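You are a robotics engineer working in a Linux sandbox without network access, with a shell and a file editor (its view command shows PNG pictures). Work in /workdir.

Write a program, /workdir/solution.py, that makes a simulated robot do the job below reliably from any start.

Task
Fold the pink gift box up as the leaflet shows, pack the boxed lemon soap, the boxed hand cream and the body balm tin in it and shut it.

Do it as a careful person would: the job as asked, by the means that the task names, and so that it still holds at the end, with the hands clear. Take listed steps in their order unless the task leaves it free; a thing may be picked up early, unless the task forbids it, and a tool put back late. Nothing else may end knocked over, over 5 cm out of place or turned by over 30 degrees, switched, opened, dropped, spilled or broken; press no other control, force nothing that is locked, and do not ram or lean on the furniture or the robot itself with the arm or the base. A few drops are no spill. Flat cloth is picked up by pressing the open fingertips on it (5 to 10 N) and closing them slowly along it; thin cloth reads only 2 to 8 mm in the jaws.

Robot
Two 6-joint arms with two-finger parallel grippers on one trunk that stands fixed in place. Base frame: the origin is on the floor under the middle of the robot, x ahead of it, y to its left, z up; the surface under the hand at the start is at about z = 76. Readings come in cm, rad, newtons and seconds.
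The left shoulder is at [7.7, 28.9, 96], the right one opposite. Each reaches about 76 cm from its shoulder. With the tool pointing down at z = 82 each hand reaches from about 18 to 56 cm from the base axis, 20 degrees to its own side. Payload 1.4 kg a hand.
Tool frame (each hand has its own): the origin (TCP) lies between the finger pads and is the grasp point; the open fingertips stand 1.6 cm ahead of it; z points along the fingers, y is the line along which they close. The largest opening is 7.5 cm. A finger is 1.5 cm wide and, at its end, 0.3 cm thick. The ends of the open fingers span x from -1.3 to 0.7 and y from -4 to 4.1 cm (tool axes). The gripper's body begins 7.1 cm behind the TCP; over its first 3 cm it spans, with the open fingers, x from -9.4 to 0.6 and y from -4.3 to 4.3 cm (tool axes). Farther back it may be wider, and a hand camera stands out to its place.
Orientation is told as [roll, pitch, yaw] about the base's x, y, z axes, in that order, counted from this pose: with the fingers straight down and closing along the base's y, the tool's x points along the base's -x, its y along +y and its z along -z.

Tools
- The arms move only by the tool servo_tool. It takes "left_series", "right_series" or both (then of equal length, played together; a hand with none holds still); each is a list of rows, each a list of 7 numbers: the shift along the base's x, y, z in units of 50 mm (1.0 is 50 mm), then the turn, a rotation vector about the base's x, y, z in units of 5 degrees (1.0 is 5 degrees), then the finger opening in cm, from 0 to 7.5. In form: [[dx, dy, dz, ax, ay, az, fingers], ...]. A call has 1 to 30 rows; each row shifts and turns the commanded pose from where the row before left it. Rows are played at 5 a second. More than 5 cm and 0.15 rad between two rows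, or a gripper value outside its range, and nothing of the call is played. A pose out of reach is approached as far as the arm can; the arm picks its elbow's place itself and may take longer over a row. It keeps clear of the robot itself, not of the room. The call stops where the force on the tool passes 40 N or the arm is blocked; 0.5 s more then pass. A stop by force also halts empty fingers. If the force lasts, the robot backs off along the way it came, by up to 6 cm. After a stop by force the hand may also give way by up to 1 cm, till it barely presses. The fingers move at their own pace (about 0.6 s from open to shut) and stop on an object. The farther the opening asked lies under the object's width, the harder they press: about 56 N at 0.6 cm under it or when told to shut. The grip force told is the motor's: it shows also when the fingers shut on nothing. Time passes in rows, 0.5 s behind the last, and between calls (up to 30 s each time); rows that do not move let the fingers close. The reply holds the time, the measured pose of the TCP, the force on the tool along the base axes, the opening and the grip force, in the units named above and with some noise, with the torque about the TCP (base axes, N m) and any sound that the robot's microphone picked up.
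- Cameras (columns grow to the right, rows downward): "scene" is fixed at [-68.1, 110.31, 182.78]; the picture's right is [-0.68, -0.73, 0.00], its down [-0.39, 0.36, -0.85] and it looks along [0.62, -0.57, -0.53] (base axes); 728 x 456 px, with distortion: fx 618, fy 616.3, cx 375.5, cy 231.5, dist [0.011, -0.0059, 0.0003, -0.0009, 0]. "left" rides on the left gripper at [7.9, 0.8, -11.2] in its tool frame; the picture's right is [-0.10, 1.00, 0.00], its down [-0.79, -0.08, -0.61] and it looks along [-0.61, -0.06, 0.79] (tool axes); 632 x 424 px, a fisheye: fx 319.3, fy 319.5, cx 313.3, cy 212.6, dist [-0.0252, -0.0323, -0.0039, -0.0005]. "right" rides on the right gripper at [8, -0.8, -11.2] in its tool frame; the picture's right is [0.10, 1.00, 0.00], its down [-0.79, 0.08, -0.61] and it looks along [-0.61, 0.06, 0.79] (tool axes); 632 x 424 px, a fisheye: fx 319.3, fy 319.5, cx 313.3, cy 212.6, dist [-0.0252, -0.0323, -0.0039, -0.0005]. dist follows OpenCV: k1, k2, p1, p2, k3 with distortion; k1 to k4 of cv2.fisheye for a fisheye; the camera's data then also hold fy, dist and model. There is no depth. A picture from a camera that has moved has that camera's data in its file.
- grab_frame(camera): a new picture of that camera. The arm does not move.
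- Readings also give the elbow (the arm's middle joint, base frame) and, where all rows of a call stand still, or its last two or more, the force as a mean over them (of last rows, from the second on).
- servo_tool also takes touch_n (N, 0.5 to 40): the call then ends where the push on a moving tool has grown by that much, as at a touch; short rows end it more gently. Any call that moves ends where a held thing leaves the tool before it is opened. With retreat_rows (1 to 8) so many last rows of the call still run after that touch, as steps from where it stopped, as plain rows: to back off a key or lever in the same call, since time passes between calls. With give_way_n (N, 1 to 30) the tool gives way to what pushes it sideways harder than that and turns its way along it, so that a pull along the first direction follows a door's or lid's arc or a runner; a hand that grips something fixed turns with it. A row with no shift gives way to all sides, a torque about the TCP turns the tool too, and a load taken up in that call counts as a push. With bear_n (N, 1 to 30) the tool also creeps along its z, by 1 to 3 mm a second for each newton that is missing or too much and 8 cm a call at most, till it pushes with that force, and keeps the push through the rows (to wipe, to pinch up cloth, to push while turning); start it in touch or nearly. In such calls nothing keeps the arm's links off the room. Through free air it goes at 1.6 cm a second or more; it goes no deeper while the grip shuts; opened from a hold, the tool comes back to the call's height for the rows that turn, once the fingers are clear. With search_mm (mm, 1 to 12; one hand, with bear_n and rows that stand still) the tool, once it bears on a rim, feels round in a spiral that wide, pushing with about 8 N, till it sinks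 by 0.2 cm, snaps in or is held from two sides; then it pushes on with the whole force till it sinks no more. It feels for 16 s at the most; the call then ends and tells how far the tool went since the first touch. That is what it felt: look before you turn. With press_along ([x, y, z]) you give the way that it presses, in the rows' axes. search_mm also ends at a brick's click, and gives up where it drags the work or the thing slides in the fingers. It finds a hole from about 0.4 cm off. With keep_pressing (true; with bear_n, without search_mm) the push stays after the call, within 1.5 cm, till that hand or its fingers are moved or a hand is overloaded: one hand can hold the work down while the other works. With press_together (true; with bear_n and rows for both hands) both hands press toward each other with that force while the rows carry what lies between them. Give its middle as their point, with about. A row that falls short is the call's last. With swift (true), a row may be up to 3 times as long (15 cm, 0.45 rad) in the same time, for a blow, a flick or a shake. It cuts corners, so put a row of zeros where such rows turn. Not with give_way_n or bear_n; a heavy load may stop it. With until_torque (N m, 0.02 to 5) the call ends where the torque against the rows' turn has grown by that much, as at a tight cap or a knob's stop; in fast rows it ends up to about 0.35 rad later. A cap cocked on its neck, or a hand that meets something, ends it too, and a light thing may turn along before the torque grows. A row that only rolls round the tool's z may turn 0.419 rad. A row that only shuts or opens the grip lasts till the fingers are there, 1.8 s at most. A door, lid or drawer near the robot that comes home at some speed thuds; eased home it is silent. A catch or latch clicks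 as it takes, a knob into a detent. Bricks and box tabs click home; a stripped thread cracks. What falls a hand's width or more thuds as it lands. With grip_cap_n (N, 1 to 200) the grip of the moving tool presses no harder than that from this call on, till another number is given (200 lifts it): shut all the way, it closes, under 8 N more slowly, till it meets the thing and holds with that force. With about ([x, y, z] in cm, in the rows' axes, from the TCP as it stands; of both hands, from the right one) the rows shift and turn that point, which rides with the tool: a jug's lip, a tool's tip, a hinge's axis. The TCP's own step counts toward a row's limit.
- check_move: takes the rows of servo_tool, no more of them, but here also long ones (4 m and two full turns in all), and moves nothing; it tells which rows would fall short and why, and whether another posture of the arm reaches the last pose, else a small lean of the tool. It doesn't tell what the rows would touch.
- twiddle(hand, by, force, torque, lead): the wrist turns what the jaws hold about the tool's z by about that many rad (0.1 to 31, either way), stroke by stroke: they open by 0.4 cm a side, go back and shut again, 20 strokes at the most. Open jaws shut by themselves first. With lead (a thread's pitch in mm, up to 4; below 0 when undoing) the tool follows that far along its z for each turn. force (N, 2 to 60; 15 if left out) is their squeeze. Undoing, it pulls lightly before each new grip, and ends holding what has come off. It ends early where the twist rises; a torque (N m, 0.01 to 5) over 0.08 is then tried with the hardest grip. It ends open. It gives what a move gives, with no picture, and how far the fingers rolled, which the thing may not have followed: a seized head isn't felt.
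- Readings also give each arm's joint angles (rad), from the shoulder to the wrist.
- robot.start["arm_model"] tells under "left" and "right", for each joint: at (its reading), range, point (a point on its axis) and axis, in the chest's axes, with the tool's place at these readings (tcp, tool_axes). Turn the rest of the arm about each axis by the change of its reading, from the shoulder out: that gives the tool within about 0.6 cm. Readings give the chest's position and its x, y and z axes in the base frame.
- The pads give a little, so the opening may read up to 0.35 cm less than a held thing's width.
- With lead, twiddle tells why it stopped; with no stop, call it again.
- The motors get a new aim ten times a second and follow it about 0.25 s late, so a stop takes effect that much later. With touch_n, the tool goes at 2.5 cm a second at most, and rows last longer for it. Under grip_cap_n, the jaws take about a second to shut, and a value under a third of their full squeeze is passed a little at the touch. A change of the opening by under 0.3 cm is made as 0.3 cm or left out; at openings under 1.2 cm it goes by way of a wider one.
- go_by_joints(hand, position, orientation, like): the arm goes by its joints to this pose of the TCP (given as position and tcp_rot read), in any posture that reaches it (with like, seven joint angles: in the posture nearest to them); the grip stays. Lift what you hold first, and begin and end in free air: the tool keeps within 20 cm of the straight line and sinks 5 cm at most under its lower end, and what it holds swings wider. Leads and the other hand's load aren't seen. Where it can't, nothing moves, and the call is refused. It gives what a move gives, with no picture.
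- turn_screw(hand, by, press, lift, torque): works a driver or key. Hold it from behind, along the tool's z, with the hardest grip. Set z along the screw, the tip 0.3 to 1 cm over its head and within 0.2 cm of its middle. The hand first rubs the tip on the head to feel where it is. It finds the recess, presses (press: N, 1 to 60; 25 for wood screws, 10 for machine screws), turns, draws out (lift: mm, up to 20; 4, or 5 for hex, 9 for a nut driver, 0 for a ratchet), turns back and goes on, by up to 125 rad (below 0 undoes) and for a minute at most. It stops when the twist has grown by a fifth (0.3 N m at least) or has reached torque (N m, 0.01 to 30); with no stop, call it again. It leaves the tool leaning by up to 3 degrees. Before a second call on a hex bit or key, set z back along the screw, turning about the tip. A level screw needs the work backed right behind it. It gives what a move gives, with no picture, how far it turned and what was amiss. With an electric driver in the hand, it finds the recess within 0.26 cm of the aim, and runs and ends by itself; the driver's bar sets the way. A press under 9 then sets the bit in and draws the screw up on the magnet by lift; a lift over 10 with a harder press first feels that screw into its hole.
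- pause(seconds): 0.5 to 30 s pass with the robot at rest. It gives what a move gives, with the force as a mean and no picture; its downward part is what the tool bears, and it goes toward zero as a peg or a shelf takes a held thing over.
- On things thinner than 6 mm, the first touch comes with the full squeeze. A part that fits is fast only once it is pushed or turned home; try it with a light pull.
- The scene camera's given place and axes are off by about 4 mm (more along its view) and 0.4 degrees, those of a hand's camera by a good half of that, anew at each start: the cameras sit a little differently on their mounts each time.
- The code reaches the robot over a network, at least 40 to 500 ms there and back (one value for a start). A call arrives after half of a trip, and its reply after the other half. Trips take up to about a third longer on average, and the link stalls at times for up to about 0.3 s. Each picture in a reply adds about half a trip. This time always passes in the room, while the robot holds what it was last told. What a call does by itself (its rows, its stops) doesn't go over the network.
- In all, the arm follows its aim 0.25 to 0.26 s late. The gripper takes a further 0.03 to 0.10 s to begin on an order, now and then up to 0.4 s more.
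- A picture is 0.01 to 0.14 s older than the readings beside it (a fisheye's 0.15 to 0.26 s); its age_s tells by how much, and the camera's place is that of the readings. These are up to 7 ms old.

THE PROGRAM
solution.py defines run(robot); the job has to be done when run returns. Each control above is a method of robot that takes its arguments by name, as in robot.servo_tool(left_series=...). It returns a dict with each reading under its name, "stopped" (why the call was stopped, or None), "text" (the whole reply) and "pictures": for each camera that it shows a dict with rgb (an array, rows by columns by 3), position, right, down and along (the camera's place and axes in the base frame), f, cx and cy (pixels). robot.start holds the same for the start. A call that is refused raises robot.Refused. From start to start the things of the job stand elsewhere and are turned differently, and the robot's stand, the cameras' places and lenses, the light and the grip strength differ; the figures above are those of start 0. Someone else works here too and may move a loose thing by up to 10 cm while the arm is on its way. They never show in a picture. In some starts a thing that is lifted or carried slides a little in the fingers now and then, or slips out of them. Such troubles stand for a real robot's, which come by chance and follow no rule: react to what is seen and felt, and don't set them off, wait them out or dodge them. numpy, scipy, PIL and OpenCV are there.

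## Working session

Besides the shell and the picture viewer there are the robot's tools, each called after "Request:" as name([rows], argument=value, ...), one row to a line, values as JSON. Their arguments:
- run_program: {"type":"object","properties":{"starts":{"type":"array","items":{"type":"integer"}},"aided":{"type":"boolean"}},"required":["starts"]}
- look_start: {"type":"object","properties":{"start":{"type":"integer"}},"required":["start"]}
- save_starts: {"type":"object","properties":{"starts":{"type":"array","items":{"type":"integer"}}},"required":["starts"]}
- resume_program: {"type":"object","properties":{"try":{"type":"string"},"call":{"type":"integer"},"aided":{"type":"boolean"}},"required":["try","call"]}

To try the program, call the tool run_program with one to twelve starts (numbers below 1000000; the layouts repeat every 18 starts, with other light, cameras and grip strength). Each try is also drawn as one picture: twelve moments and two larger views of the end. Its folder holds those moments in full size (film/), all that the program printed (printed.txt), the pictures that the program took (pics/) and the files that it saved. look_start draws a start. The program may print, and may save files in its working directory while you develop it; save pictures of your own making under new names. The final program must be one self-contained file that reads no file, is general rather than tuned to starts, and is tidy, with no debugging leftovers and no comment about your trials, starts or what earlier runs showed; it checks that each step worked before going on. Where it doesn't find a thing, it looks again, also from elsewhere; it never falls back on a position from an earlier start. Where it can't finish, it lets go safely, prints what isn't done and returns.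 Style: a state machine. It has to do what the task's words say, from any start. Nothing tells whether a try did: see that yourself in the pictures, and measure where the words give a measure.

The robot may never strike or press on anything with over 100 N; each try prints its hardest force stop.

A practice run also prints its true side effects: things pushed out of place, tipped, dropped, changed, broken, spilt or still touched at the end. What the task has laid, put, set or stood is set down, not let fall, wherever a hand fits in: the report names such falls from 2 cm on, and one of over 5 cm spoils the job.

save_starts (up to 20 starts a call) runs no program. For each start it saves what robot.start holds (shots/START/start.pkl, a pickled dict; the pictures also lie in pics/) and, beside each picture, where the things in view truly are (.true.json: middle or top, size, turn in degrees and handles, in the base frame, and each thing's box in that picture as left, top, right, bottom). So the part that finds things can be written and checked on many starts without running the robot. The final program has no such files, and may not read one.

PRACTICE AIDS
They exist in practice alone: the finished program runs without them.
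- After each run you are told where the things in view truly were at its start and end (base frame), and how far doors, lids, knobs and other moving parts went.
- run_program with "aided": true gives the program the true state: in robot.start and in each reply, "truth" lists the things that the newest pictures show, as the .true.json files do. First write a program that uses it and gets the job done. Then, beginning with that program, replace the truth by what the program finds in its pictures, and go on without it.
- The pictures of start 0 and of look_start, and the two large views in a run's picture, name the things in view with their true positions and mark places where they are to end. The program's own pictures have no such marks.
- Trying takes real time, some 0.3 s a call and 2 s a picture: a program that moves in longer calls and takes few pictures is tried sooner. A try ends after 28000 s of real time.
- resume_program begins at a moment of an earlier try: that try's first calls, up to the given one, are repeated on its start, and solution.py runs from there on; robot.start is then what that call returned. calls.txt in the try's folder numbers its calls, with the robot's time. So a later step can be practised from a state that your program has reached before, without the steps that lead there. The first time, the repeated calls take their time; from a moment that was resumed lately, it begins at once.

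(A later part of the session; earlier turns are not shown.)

```bash
cd /workdir; cat src/e_fold.py
```

```text
# ---------------------------------------------------------------- holding and moving the box

def finger_toward(R, toward, opening):
    """The inner face of that finger of a hand which lies toward some direction."""
    return np.sign(R[:, 1] @ toward) * opening / 2 * V


def pinch(arm, what):
    arm.grip(SHUT)
    if not arm.holds_card():
        raise Setback(f'the fingers missed the {what}')


def hold_down(arm, u, v, force, R=None):
    """Pin the box to the table with the shut fingertips."""
    if arm.hold != (u, v):
        R = hand(-90 * SIDE[arm.name], 0, -35 * SIDE[arm.name]) if R is None else R
        arm.bot.other(arm).park()
        arm.rise(9.5 if arm.hold else 0)
        arm.hover(vec(u, v, 10), R, opening=SHUT)
        arm.move(Goal(vec(u, v, 1.2), R), Goal(vec(u, v, .3), R, -force * UP), speed=2.5)
        arm.hold = u, v


def drag_blank(bot, travel):
    """Slide the flat blank under two pressed fingertips, which slip on it for part of their way."""
    R, travel = hand(0, 5), travel @ bot.box.axes
    start = vec(np.clip(-.3 * travel[0], -4, 4), -5 - .3 * travel[1], .27)
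    arm = bot.left if bot.box.world(start + travel / 2)[1] > 0 else bot.right
    bot.other(arm).park()
    arm.hover(start + 6 * UP, R, opening=7.)
    arm.follow(Goal(start + UP, R), speed=2, repeats=1)
    arm.move(Goal(start, R, -10 * UP), speed=.5)
    force = 4.5 * unit(travel) - 10 * UP
    arm.move(Goal(start, R, force), Goal(start + travel, R, force), speed=1)
    arm.move(Goal(arm.where(), R), Goal(start + travel + 6 * UP, R), speed=2)
    bot.belief.state[:2] += .6 * (bot.box.axes @ travel)[:2]
    bot.belief.loosen(.5 + .2 * norm(travel), 5)
    arm.glance()


def take_side(arm, su, grasp):
    arm.bot.other(arm).park()
    arm.rise(9.5 if arm.hold else 0)
    arm.hover(grasp.at + 6 * UP, grasp.R, opening=4.5)
    arm.follow(grasp, speed=2, tolerance=.3, repeats=2)
    pinch(arm, side_name(su))
    arm.hold = 'side'


def shift_box(arm, grasp, pose, tilt=0.):
    """Take the box, held by a side, to a pose."""
    belief, goal = arm.bot.belief, Goal(tilted(tilt, grasp.at), rx(-rad(tilt)) @ grasp.R)
    arm.move(goal)
    belief.state[POSE] = pose
    belief.expect('base', tilt, 2 if tilt else .2)
    arm.move(goal)
    arm.follow(goal, speed=1.5, repeats=1)
    belief.loosen(.7, 3)


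def release_side(arm):
    at, R = arm.pose()
    arm.move(Goal(at, R))
    arm.grip(4.)
    arm.rise(9.5)
    arm.bot.belief.loosen(.5, 2)
    arm.glance()


def carry_box(arm, su, pose):
    s = SIDE[arm.name]
    grasp = Goal(vec(SIDE_CREASE * su, 2 * s, 3), hand(-90 * s))
    take_side(arm, su, grasp)
    shift_box(arm, grasp, pose)
    release_side(arm)


# ---------------------------------------------------------------- the sides and their ears

def roll_up(arm, edge, out, yaw, cap, press, angles):
    """Give a flat panel a first bend: one finger presses behind its crease, the other lifts its edge."""
    axis = np.cross(out, UP)

    def rolled(angle):
        return turn(rad(angle) * axis) @ hand(yaw)

    def heel(opening):
        return finger_toward(hand(yaw), -out, opening + .54)

    spot, R = edge - 7.07 * out, rolled(-2)
    arm.bot.other(arm).park()
    arm.hover(spot + 6 * UP, R, heel(OPEN), OPEN)
    arm.follow(Goal(spot + 1.2 * UP, R), pad=heel(OPEN), speed=2)
    arm.move(Goal(spot + .27 * UP, R, -6 * UP, -.15 * axis), pad=heel(OPEN), speed=.4)
    spot = arm.where(heel(OPEN))
    arm.move(Goal(spot, R, -press * UP, -.35 * axis), pad=heel(OPEN))
    arm.grip(SHUT, cap, rows=6)
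    for angle in angles:
        pad = heel(arm.width if arm.width > 5 else 6.8)
        arm.move(Goal(vec(*arm.where(pad)[:2], spot[2]), rolled(angle), -press * UP, .3 * axis), pad=pad, spin=.03)
    arm.bot.wait(3)
    R = rolled(angles[-1])
    arm.move(Goal(spot + .3 * UP, R), Goal(spot + 6 * UP, R), pad=heel(OPEN), opening=OPEN, speed=2, cap=FULL_GRIP)
    arm.bot.belief.loosen(.4, 1.5)


def side_arm(bot, su):
    return bot.right if su == FAR else bot.left


def hold_for_side(bot, su):
    if su == FAR:
        off_plate = np.clip(bot.box.state[2] - rad(8), 0, rad(14))
        hold_down(bot.left, -2.5, 4, 18, rz(-off_plate) @ hand(-90, 0, -35))
    else:
        hold_down(bot.right, 2.5, -4, 18)


def room_to_lean(bot):
    """From 0 to 1, as the box stands farther from the robot's own plate."""
    return ramp(bot.box.place[0], 35.5, 39)


def loosen_side(bot, su):
    arm = side_arm(bot, su)
    s = SIDE[arm.name]
    roll_up(arm, vec((SIDE_CREASE + SIDE_HEIGHT) * su, 3.5 * s, 0), su * U, -90 * s, 14, 22, (8, 14, 20))
    bot.belief.expect(side_name(su), max(8, bot.box[side_name(su)] + 3), 5)
    arm.glance()


def lift_side(bot, su):
    """Catch the raised edge of a side with one finger and swing it past upright."""
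    arm, out = side_arm(bot, su), su * U
    s = SIDE[arm.name]
    R = hand(-90 * s, -10 if su == FAR else 3 + 7 * room_to_lean(bot), -30 * s)
    pad, crease = finger_toward(R, out, OPEN) + .3 * U, vec(SIDE_CREASE * su, 4 * s, 0)

    def beside(distance, height):
        return Goal(crease + distance * out + height * UP, R)

    hold_for_side(bot, su)
    arm.hover(beside(6, 7).at, R, pad, OPEN)
    arm.follow(beside(6, .8), pad=pad, speed=2)
    for angle in (25, 40, 55):
        along = polar(out, UP, angle)
        arm.move(Goal(crease + SIDE_HEIGHT * along - 1.3 * UP, R, 4 * polar(out, UP, angle + 90) - 4 * along), pad=pad, speed=.7)
    arm.follow(beside(1, 3.5), beside(0, 3.5), beside(-.8, 3.5), pad=pad)
    arm.move(beside(2, 3.5), beside(5, 5), beside(5, 9), pad=pad)
    bot.belief.expect(side_name(su), 48, 8)
    bot.belief.loosen(.3, 1, 0)
    arm.glance({side_name(su): 15})


def crease_side(bot, su, force=15):
    """Press a side far inward for a while, so that it springs back to upright."""
    arm, out, name = side_arm(bot, su), su * U, side_name(su)
    s = SIDE[arm.name]
    R = hand(20, 0, 10) if su == FAR else hand(-90, 15 * room_to_lean(bot), -20)
    above = hand(20, 14, 10) if su == FAR else R
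    crease = vec(SIDE_CREASE * su, 3 * s, HALF_CARD)

    def behind(angle, distance=4.4):
        way = polar(out, UP, angle + 90)
        standoff = HALF_CARD + np.abs(way @ R)[:2] @ (.6, .27)
        return crease + distance * polar(out, UP, angle) - standoff * way

    hold_for_side(bot, su)
    start = min(bot.box[name], 75)
    outside = vec(*behind(start - 10, 4.2)[:2], 0) + out
    arm.hover(outside + 8 * UP, above, opening=SHUT)
    arm.move(Goal(outside + 3 * UP, R))
    arm.follow(*(Goal(behind(a), R) for a in np.linspace(start, 132, 4)), repeats=0)
    arm.move(Goal(behind(143), R, vec(-5.5 * su, -2 * s, -force)), speed=.5)
    bot.wait(6)
    arm.move(*(Goal(behind(a), R) for a in np.linspace(138, 75, 5)))
    arm.move(Goal(behind(75) + 6 * UP, above))
    bot.belief.expect(name, 85, 6)
    bot.belief.loosen(.3, 1, 0)
    arm.glance({name: 60})


def ear_arm(bot, sv):
    return bot.left if sv == FRONT else bot.right


def turn_ear(bot, su, sv, most, rest=88):
    """Pinch an ear, swing it round to some angle, let the crease settle there and bring it back."""
    arm, name = ear_arm(bot, sv), ear_name(su, sv)
    if bot.box['front wall'] > 45:
        hold_down(bot.left, 0, 3, 15, hand(0, 0, -20))
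    else:
        hold_down(bot.other(arm), 0, -11 if sv == FRONT else 12, 20 if sv == FRONT else 15)

    def grasp(angle, distance=4.4):
        crease = vec(SIDE_CREASE * su, EAR_CREASE * sv, 0) + 3.4 * polar(su * U, UP, bot.box[side_name(su)])
        return Goal(crease + distance * polar(sv * V, -su * U, angle), hand((angle - 90) * su * sv))

    flat = bot.box[name] < 35
    start = (0 if su == FAR else 32) if flat else bot.box[name]
    arm.hover(grasp(0 if flat else start, 4).at + 6 * UP, grasp(start).R, opening=OPEN if flat else 4.)
    if flat:
        arm.follow(Goal(grasp(0, 4).at + .5 * su * U, grasp(start).R), speed=2, tolerance=.4, repeats=2)
        arm.move(grasp(start), speed=.8, opening=SHUT)
    else:
        start = bot.box[name]
        arm.follow(grasp(start), speed=2, repeats=1)
    pinch(arm, name)
    arm.move(*map(grasp, np.linspace(start, most, 12)[1:]))
    bot.wait(4)
    arm.move(*map(grasp, np.linspace(most, rest, 7)[1:]))
    arm.grip(3.)
    arm.move(Goal(grasp(rest).at + 6 * UP, grasp(rest).R), speed=2.5)
    bot.belief.expect(name, 86, 6)
    bot.belief.loosen(.3, 1, 2)
    arm.glance({name: 55})


# ---------------------------------------------------------------- the front wall

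FRONT_CREASE = vec(0, 8.65, HALF_CARD)
FRONT_PANELS = ('front wall', 'wall top', 'inner wall')


def rising(angle):
    return polar(V, UP, angle)


def on_inner_wall(wall, bend, distance, u):
    """A point of the inner wall, with the front wall at one angle and the inner wall bent from it by another."""
    return (FRONT_CREASE + u * U + 5.1 * rising(wall) + WALL_TOP * rising(wall + min(.55 * bend, 45 + bend / 4))
            + distance * rising(wall + bend))


def inner_bend(box):
    return box['wall top'] + box['inner wall']


def expect_front(belief, wall, bend, spread):
    for name, angle in zip(FRONT_PANELS, (wall, .4 * bend, .6 * bend)):
        belief.expect(name, angle, spread)


def loosen_front(bot):
    roll_up(bot.left, vec(-2.5, 19.35, 0), V, 0, 11, 24, (13, 25))
    bot.belief.expect('inner wall', max(6, bot.box['inner wall'] + 2), 4)
    bot.belief.expect('wall top', None, 2)
    bot.left.glance()


def prefold_front(bot):
    """Slip a finger under the inner wall, pinch it, and bend all three creases of the front."""
    arm, u, opening, R = bot.left, -3, 3.5, hand(0, 0, -35)
    pad, twist = finger_toward(R, V, opening), .22 * U

    def under(wall, depth):
        return Goal(on_inner_wall(wall, 14, 4.93, u) - depth * rising(55), R, 2.2 * rising(wall + 97) - 1.5 * rising(wall + 7))

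    def held(wall, bend, force=ZERO, torque=ZERO):
        return Goal(on_inner_wall(wall, bend, 2.5, u), hand(0, 0, wall + bend - 90), force, torque, SHUT)

    hold_down(bot.right, 0, -2, 20)
    arm.hover(vec(u, 21, 5), R, pad, opening)
    arm.follow(Goal(vec(u, 20.4, .45), R), pad=pad, speed=2)
    arm.move(Goal(vec(u, 19.6, .25), R, -UP), Goal(vec(u, 18.6, .25), R, -3 * V), pad=pad, speed=.5)
    arm.move(under(10, 1.3), under(22, 1.6), under(34, 2.1), under(42, 2.4), pad=pad, speed=.7)
    arm.move(held(42, 14, 2 * rising(140)), speed=.3)
    pinch(arm, 'inner wall')
    arm.move(held(55, 18, torque=twist), held(66, 22, torque=twist))
    bot.wait(3)
    arm.move(held(50, 42, torque=twist), held(30, 72, -2 * UP, twist), held(10, 102, -6 * UP, twist))
    bot.wait(4)
    arm.move(held(20, 82), held(33, 58))
    arm.grip(5.)
    arm.move(Goal(on_inner_wall(33, 58, 7.5, u), hand(0, 0, -10)))
    expect_front(bot.belief, 32, 58, 7)
    arm.glance()


def fork(wall, bend, u, moment):
    """The hand with one finger behind the front wall and the other on the inner wall, which it bends over."""
    crease, distance = FRONT_CREASE + u * U, np.interp(bend, (120, 168), (3, 2.8))
    upper = on_inner_wall(wall, bend, distance, u) + HALF_CARD * rising(wall + bend - 90)
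    height = min(3.6, upper[2] - HALF_CARD)
    lower = crease + height * rising(wall) + .2 * rising(wall - 90)
    span, middle = upper - lower, (upper + lower) / 2
    on_upper = moment / (distance + .4) * rising(wall + bend + 90)
    on_lower = max(0, 20 - np.cross(upper - crease, on_upper)[0]) / height * rising(wall + 90)
    return Goal(middle, hand(0, 0, -deg(np.arctan2(span[2], -span[1]))), on_upper + on_lower,
                np.cross(span / 200, on_upper - on_lower), min(OPEN, norm(span)))


def roll_front(bot):
    """Stand the front wall up and roll the wall top and the inner wall over the ears."""
    arm, u = bot.left, -2.5
    pad, wall, bend = finger_toward(hand(0, 0, -48), V, OPEN), bot.box['front wall'], inner_bend(bot.box)

    def behind(angle, distance, lean, force=0.):
        return Goal(FRONT_CREASE + u * U + distance * rising(angle) + .2 * rising(angle - 90), hand(0, 0, lean),
                    force * rising(angle + 90))

    hold_down(bot.right, 0, -2, 20)
    arm.hover(vec(u, 17, 9), hand(0, 0, -25), pad, OPEN)
    arm.move(Goal(vec(u, 16.5, 4), hand(0, 0, -42)), pad=pad, speed=2)
    arm.follow(behind(wall - 12, 6.2, -48), pad=pad, speed=1.5, repeats=1)
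    arm.move(behind(wall - 10, 4.4, -48), pad=pad, speed=.7)
    arm.move(behind(wall + 10, 4.2, -54, 2.5), behind(max(55, wall + 12), 4, -54, 4.5), behind(70, 3.8, -54, 5.5), pad=pad, speed=.6)
    arm.follow(*(behind(angle, 3.6, -54) for angle in (80, 86, 88)), pad=pad, repeats=0)
    lead = ZERO
    for angle in (np.clip(bend, 55, 66), 70, 80, 90, 100, 110, 120, 132, 144, 156, 168):
        goal = fork(86, angle, u, 22 * ramp(angle, min(bend, 66), min(bend, 66) + 45))
        arm.move(goal._replace(at=goal.at + lead), speed=.5, spin=.06)
        lead = np.clip(lead + .6 * (goal.at - arm.where()) * (V + UP), -3, 3)
    arm.move(Goal(vec(u, 8.35, 2.4), hand(), vec(0, -3, -4), opening=SHUT), speed=.4, spin=.06)
    arm.grip(SHUT, rows=2)
    click_front(bot)


def click_front(bot):
    """With the double wall between the fingers, bear down on its top until the tabs go home."""
    arm, R, bot.heard = bot.left, hand(0, -26), ''
    arm.grip(SHUT, 10, rows=2)
    arm.move(Goal(vec(-4, 8.3, 3.2), hand(0, -12), -3 * U), Goal(vec(-5.5, 8.3, 3.2), R, -3 * U), speed=.6, spin=.06)
    for height, force in ((2.4, 4), (2, 9), (1.6, 15), (1.4, 22)):
        arm.move(Goal(vec(-5.5, 8.3, height), R, -force * UP, .1 * force * V), speed=.4)
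    arm.grip(3.)
    arm.move(Goal(vec(-5.5, 8.3, 8), hand(0, -10)))
    arm.move(Goal(vec(0, 9, 10), hand(0, 0, -10)))
    for name, angle in zip(FRONT_PANELS, (90, 78, 102)):
        bot.belief.expect(name, angle, 5)
    bot.belief.loosen(.4, 1.5, 2)
    arm.glance({'front wall': 50, 'wall top': 40, 'inner wall': 70}, {'front wall': 30, 'wall top': 25, 'inner wall': 35})


def level_wall_top(bot):
    arm, R = bot.left, hand(-90)
    bot.right.park()
    arm.hover(vec(0, 8, 9), R, opening=SHUT)
    arm.follow(Goal(vec(0, 8, 6.2), R))
    arm.move(Goal(vec(0, 8, 5.3), R, -28 * UP), speed=.5)
    arm.move(Goal(vec(0, 8, 9), R))
    bot.belief.expect('wall top', 84, 3)
    bot.belief.expect('inner wall', 96, 3)
    bot.belief.loosen(.4, 1.5)
    arm.glance()
```

```bash
cd /workdir; cat src/f_lid.py src/g_pack.py
```

```text
# ---------------------------------------------------------------- the back wall and the lid

TRAY_GRASP = Goal(vec(-SIDE_CREASE, 4, 2.8), hand(-90, 0, -27))


def lid_frame(wall, lid):
    """The lid's crease, the way along the lid and the way out of its inner face, for two crease angles."""
    return (vec(0, -8.65, HALF_CARD) + 5.11 * polar(-V, UP, wall), polar(-V, UP, wall + lid), polar(-V, UP, wall + lid + 90))


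def hold_tray(bot, pose=None, tilt=0.):
    """Have the near side in the left hand, with the box at some pose: tipped up, or pressed on the table."""
    arm = bot.left
    if arm.hold != 'side':
        take_side(arm, NEAR, TRAY_GRASP)
    if pose is not None:
        shift_box(arm, TRAY_GRASP, pose, tilt)
        if not tilt:
            arm.move(Goal(arm.where(), TRAY_GRASP.R, -12 * UP))
        arm.glance()


def raise_lid(bot):
    """Tip the box up, put a finger under the lid, and swing the back wall up as the box comes down."""
    left, right = bot.arms

    def tipped(tilt, torque=ZERO):
        return Goal(tilted(tilt, TRAY_GRASP.at), rx(-rad(tilt)) @ TRAY_GRASP.R, torque=torque)

    def under(tilt, wall, lid, gap, force=0., lean=45):
        crease, along, inward = lid_frame(wall, lid)
        return Goal(tilted(tilt, crease + 16 * along - gap * inward), hand(-75, 15, lean), force * inward)

    hold_tray(bot)
    right.fly(vec(0, -38, 9), hand(-75, 15, 30), opening=SHUT)
    left.move(*(tipped(tilt, -.07 * U) for tilt in (10, 20, 27)))
    right.move(under(27, -3, -2, 5), speed=2)
    bot.play({left: left.way([tipped(18), tipped(9), TRAY_GRASP._replace(force=-12 * UP)], spin=.05),
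              right: right.way([under(18, 15, 8, 1.5, 1), under(9, 35, 12, .5, 1), under(0, 52, 12, .3, 1)])})
    right.move(under(0, 70, 10, .3, 1, 40), under(0, 90, 14, .3, 1, 40))
    bot.wait(4)
    right.move(under(0, 70, 10, .3, 0, 40), under(0, 50, 4, 3, 0, 40), under(0, 30, 0, 4, 0, 40))
    bot.belief.expect('back wall', 38, 8)
    bot.belief.expect('lid', 0, 4)
    for name in ('flap', wing_name(FAR), wing_name(NEAR)):
        bot.belief.expect(name, None, 1)
    bot.belief.loosen(.7, 2.5, 2)
    left.glance({'back wall': 5})


def fold_wing(bot, su, most=158):
    """Pinch a wing from above and swing it far in over the lid."""
    arm, name = bot.right, wing_name(su)

    def grasp(angle, wall=None, twist=0.):
        box = bot.box
        crease, along, inward = lid_frame(box['back wall'] if wall is None else wall, box['lid'])
        out, tip = polar(su * U, inward, angle), rx(-rad(box['base']))
        z, x = -polar(along, out, 5), -polar(out, along, -5)
        return Goal(tilted(box['base'], crease + WING_CREASE * su * U + 13.2 * along + 3.7 * out),
                    tip @ np.array([x, np.cross(z, x), z]).T, torque=tip @ np.cross(U, inward) * su * twist)

    def drawn_back(goal, distance):
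        return goal._replace(at=goal.at - distance * goal.R[:, 2])

    arm.hover(*drawn_back(grasp(bot.box[name]), 5.5)[:2], opening=OPEN)
    start, wall = bot.box[name], bot.box['back wall']
    arm.move(drawn_back(grasp(start), 3), speed=2)
    arm.follow(grasp(start), speed=1, tolerance=.3, repeats=2)
    pinch(arm, name)
    raised = wall + 10 * (su == FAR)
    arm.move(*(grasp(a, np.interp(a, (start, start + 60), (wall, raised)), .18) for a in np.linspace(start, most, 12)[1:]))
    bot.wait(4)
    arm.move(*map(grasp, np.linspace(most, 95, 6)[1:]))
    arm.grip(3.)
    arm.move(drawn_back(grasp(95), 6), speed=2.5)
    bot.belief.expect(name, 90, 6)
    bot.belief.loosen(.4, 1.5, 2.5)
    arm.glance({name: 55})


def fold_flap(bot, most=108):
    """Pinch the flap by its end and bend it in; it is left springy, so that it will hold the lid shut."""
    arm = bot.right

    def grasp(wall, lid, angle, back=0., torque=ZERO):
        crease, along, inward = lid_frame(wall, lid)
        out = polar(along, inward, angle)
        R = np.array([-U, np.cross(out, U), -out]).T @ ry(rad(-25))
        return Goal(crease + LID * along + 2.3 * out + 2 * U - back * R[:, 2], R, torque=torque)

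    def angles():
        return vec(bot.box['back wall'], bot.box['lid'], bot.box['flap'])

    arm.hover(*grasp(*angles(), back=6)[:2], opening=OPEN)
    start, bent = angles(), vec(24, 5, most)
    rest = vec(start[0] + 3, start[1], 55)
    arm.follow(grasp(*start), speed=1, tolerance=.3, repeats=2)
    pinch(arm, 'flap')
    arm.move(*(grasp(*a, torque=-.15 * U) for a in np.linspace(start, bent, 9)[1:]))
    bot.wait(4)
    arm.move(*(grasp(*a) for a in np.linspace(bent, rest, 7)[1:]))
    arm.grip(5.)
    arm.move(grasp(*rest, back=6))
    bot.belief.expect('flap', 55, 7)
    bot.belief.loosen(.4, 1.5, 3)
    arm.glance()


def shut_lid(bot):
    """The right hand brings the lid over while the left one tucks its flap in; then the lid is pressed home."""
    left, right = bot.arms
    u, stop, pusher = 2 * U, hand(0, 0, -50), hand(0, 0, -38)
    upper, lower = finger_toward(hand(), V, 7.26), finger_toward(hand(), -V, 7.)
    behind_wall = vec(2, -8.9, 3.3)

    def on_lid(wall, lid, distance, force=1., gap=0.):
        crease, along, inward = lid_frame(wall, lid)
        return Goal(crease + distance * along - (HALF_CARD + gap) * inward + u, hand(0, 0, 55), force * inward)

    def on_flap(gape, angle, distance, gap=.15):
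        crease, along, inward = lid_frame(90, 90 - gape)
        return (crease + LID * along + distance * polar(along, inward, angle)
                + (HALF_CARD + gap) * polar(along, inward, angle - 90) - u)

    right.park()
    left.hover(vec(-2, 11, 6), stop, opening=SHUT)
    left.follow(Goal(vec(-2, 9.1, 3.8), stop), repeats=1)
    left.hold, wall = 'box', bot.box['back wall']
    right.hover(on_lid(wall, 0, 15.5, gap=2.5).at, hand(0, 0, 55), upper, 7.)
    right.move(on_lid(wall + 5, 0, 15.5, .5), on_lid(60, 3, 15), on_lid(78, 8, 13), on_lid(89, 14, 10, 1.5), pad=upper)
    right.move(on_lid(90, 26, 8, 2.5), on_lid(90, 36, 6.8, 3), pad=upper, speed=.8)
    right.follow(Goal(behind_wall, hand(0, 0, 55)), pad=lower, repeats=1)
    for lean in (48, 42):
        right.move(Goal(behind_wall, hand(0, 0, lean), vec(0, 1, -2), -.15 * U), pad=lower, spin=.04)
    left.move(Goal(vec(-2, 13, 5), pusher), Goal(vec(-2, 12.5, 11.5), pusher), Goal(on_flap(26, 55, 3.7, .8), pusher))
    for lean, gape, angle, distance in ((39, 26, 60, 3.7), (39, 26, 85, 3.6), (39, 26, 110, 3.5), (39, 26, 112, 3.4),
                                        (33, 19, 110, 3.2), (28, 13, 108, 2.8), (25, 10, 104, 2.2)):
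        goals = {right: (Goal(behind_wall, hand(0, 0, lean)), lower),
                 left: (Goal(on_flap(gape, angle, distance) - .9 * V * (angle > 100), pusher), ZERO)}
        bot.play({arm: arm.way([goal], pad, speed=.5, spin=.05, give=arm.order - arm.joints) for arm, (goal, pad) in goals.items()})
    left.move(Goal(vec(-2, 9, 7.5), pusher), Goal(vec(-2, 11, 9), pusher))
    right.move(Goal(behind_wall, hand(0, 0, 18), -4 * UP, -.3 * U), pad=lower, spin=.04)
    left.move(Goal(vec(-2, 8, 9), pusher), Goal(vec(-2, 6.5, 6.5), pusher), Goal(vec(-2, 6.5, 5.4), pusher, -8 * UP))
    bot.wait(4)
    right.move(Goal(behind_wall + vec(0, -3, 8), hand(0, 0, 15)), pad=lower, speed=2)
    left.move(Goal(vec(-2, 8, 9), pusher), Goal(vec(-2, 12, 14), pusher))
    left.hold = None
    for name, angle in (('back wall', 90), ('lid', 90), ('flap', 90)):
        bot.belief.expect(name, angle, 4)
    bot.belief.loosen(1, 4)
    left.glance({'back wall': 60, 'lid': 40, 'flap': 60}, {'back wall': 85, 'lid': 70, 'flap': 70})


# ---------------------------------------------------------------- packing

GRASP_HEIGHT, CARRY_HEIGHT = .7, 8.
SPOTS = {CREAM: ((5, 0, 90),), TIN: tuple((-2.8, 3.5, a) for a in range(0, 180, 30)), SOAP: ((-2.5, -3.8, 0), (-3.3, -3.2, 90))}
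OTHER_SPOTS = tuple(itertools.product(np.arange(-4.5, 5, 1.5), np.arange(-5, 5, 1.5), (0, 90)))
TABLE_SPOTS = tuple(itertools.product((14, 16, 18), range(-24, 25, 4), range(0, 180, 30)))
FREE_FLOOR = np.array([(-7.6, -8), (7.6, 6.9)])


class Grasp(NamedTuple):
    """How an arm is to take a good (base frame) and where it is to set it down (the box's axes)."""
    arm: Arm
    tip: np.ndarray
    R: np.ndarray
    spot: Goal


def grasp_axes(azimuth, across, along):
    """A hand that closes across some direction, tipped across and along that direction (degrees)."""
    return rz(rad(azimuth)) @ rx(rad(across)) @ ry(rad(along)) @ DOWN


def on_free_floor(box, good, pose):
    """Whether a good lies in the box where neither the wings nor the flap will meet it."""
    points = box.local(good.outline(pose))
    return (points[:, :2] > FREE_FLOOR[0]).all() and (points[:, :2] < FREE_FLOOR[1]).all() and points[:, 2].max() < 4.4


def find_spot(bot, arm, good, along, things, spots):
    """The roomiest of these spots at which a hand that is tipped so far can set the good down, or None."""
    box, others = bot.box, np.vstack([b for name, b in bot.things.items() if name != good.name] + [TRUNK])
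    card, found = box.surface(), []
    for u, v, angle in spots:
        pose = np.r_[box.world(vec(u, v, .3)), box.state[2] + rad(angle)]
        body, at = good.balls(pose)[:, :3], vec(u, v, .3 + GRASP_HEIGHT)
        handy = norm(pose[:2] - SHOULDER[arm.name]) < 48 and cdist(body, card).min() > 3.5
        if (handy or on_free_floor(box, good, pose)) and cdist(body, others[:, :3]).min() > 2.9:
            for R in (grasp_axes(angle + flip, 0, along) for flip in (0, 180)):
                postures, margins = zip(*(arm.solve(at + rise * UP, R) for rise in (0, 3, 7)))
                if min(margins) > .13:
                    gap = min(arm.gap(q, good.size[1] + 1, things) for q in postures)
                    found.append((min(gap, 1.3) + .1 * min(*margins, .5), Goal(at, R)))
    room, spot = max(found, key=lambda entry: entry[0], default=(0, None))
    return spot if room > .45 else None


def plan_grasp(bot, good, pose, arms):
    """The most upright way to take a good and put it in the box or, if it lies far off, nearer by; or None."""
    card = bot.box.surface(rims=True)
    things = np.vstack([balls(card[card[:, 2] > TABLE + .6], .14), TRUNK,
                        *(b for name, b in bot.things.items() if name not in (good.name, 'strip'))])
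    tip, opening = pose[:3] + GRASP_HEIGHT * UP, min(OPEN, good.size[1] + 2)
    azimuths = range(0, 360, 15) if good.round else (deg(pose[3]), deg(pose[3]) + 180)
    most = 0 if good.round else deg(np.arctan(1.6 / good.size[1]))
    far_off = min(norm(pose[:2] - SHOULDER[h]) for h in HANDS) > 51
    choices = [(SPOTS[good], 0), (OTHER_SPOTS, 50)] + [(TABLE_SPOTS, 7)] * int(far_off)
    ways = [way for way in itertools.product(range(-24, 25, 3), range(-40, 41, 5), choices) if abs(way[0]) <= most]
    spot_for = functools.lru_cache(None)(lambda arm, along, spots: find_spot(bot, arm, good, along, things, spots))
    for across, along, (spots, _) in sorted(ways, key=lambda way: abs(way[0]) + .3 * abs(way[1]) + way[2][1]):
        found = []
        for arm, azimuth in itertools.product(arms, azimuths):
            R = grasp_axes(azimuth, across, along)
            postures, margins = zip(*(arm.reach(tip + rise * UP, R) for rise in (0, 5)))
            if (min(margins) > .08 and (hand_corners(opening)[8:] @ R.T + tip)[:, 2].min() > TABLE + 1.5
                    and min(arm.gap(q, opening, things) for q in postures) > .3 and spot_for(arm, along, spots)):
                found.append((min(margins), Grasp(arm, tip, R, spot_for(arm, along, spots))))
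        if found:
            return max(found, key=lambda entry: entry[0])[1]
    return None


def in_box_axes(box, tip, R):
    return Goal(box.local(tip), box.axes.T @ R)


def raised(goal, height):
    return goal._replace(at=goal.at + height * UP)


def pack_good(bot, good, grasp):
    """Take a good from where the hand hovers over it, and set it down in the box."""
    arm, width, spot = grasp.arm, good.size[1], grasp.spot
    goal = in_box_axes(bot.box, grasp.tip, grasp.R)

    def check_hold():
        if abs(arm.width - width) > .8:
            raise Setback(f'the {good.name} is not in the fingers')

    arm.follow(raised(goal, 2.5), speed=2, repeats=1)
    arm.follow(goal, speed=1.5, tolerance=.3, repeats=2)
    arm.grip(SHUT, 25, rows=6)
    check_hold()
    arm.load = (good.outline(vec(0, 0, -GRASP_HEIGHT, np.arctan2(grasp.R[1, 0], grasp.R[0, 0])))) @ grasp.R
    del bot.things[good.name]
    arm.move(raised(goal, 2.5), speed=1)
    check_hold()
    arm.move(Goal(vec(*goal.at[:2] - 3 * unit(goal.at[:2]), CARRY_HEIGHT), goal.R), speed=2)
    check_hold()
    arm.fly(vec(*spot.at[:2], CARRY_HEIGHT), spot.R, floor=CARRY_HEIGHT - 1)
    check_hold()
    before = bot.box.place
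    arm.glance()
    if norm(bot.box.place - before) > 1:
        arm.fly(vec(*spot.at[:2], CARRY_HEIGHT), spot.R, floor=CARRY_HEIGHT - 1)
    arm.follow(raised(spot, 6), raised(spot, 3), speed=2, repeats=1)
    arm.follow(spot, speed=1, repeats=1)
    check_hold()
    arm.load = arm.load[:0]
    arm.grip(width + 1, rows=3)
    arm.move(raised(spot, 7), speed=2.5)


def draw_nearer(bot, good, pose):
    """Hook a fingertip behind one end of a good and draw that end toward the robot."""
    arm = bot.left if pose[1] > 0 else bot.right
    toward = unit(np.r_[SHOULDER[arm.name] - pose[:2], 0])
    along = polar(U, V, deg(pose[3]))
    along *= np.sign(along @ toward) * (not good.round)
    behind = unit(-toward + (toward @ along) * along)
    start = pose[:3] + along * (good.size[0] / 2 - 1.2) + behind * (good.size[1] / 2 + 1.5) + 1. * UP
    end = start - behind * (1.5 + .5 * good.size[0])
    things = np.vstack([b for name, b in bot.things.items() if name not in (good.name, 'strip')])
    for lean, yaw in itertools.product(range(10, 56, 5), (90, -90, 0)):
        R = rz(np.arctan2(-toward[1], -toward[0])) @ hand(yaw, lean)
        postures, margins = zip(*(arm.reach(p, R) for p in (start + 4 * UP, start, end)))
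        if min(margins) > .08 and min(arm.gap(q, SHUT, things) for q in postures) > 0:
            start, end = (in_box_axes(bot.box, p, R) for p in (start, end))
            bot.other(arm).park()
            arm.fly(*raised(start, 4)[:2], opening=SHUT)
            arm.follow(raised(start, 2.5), start, repeats=2)
            arm.follow(*(start._replace(at=p) for p in np.linspace(start.at, end.at, 4)[1:]), repeats=1)
            arm.move(Goal(end.at + .2 * (start.at - end.at) + UP, end.R), raised(end, 6))
            return arm
    raise Setback(f'the {good.name} is out of reach')
```

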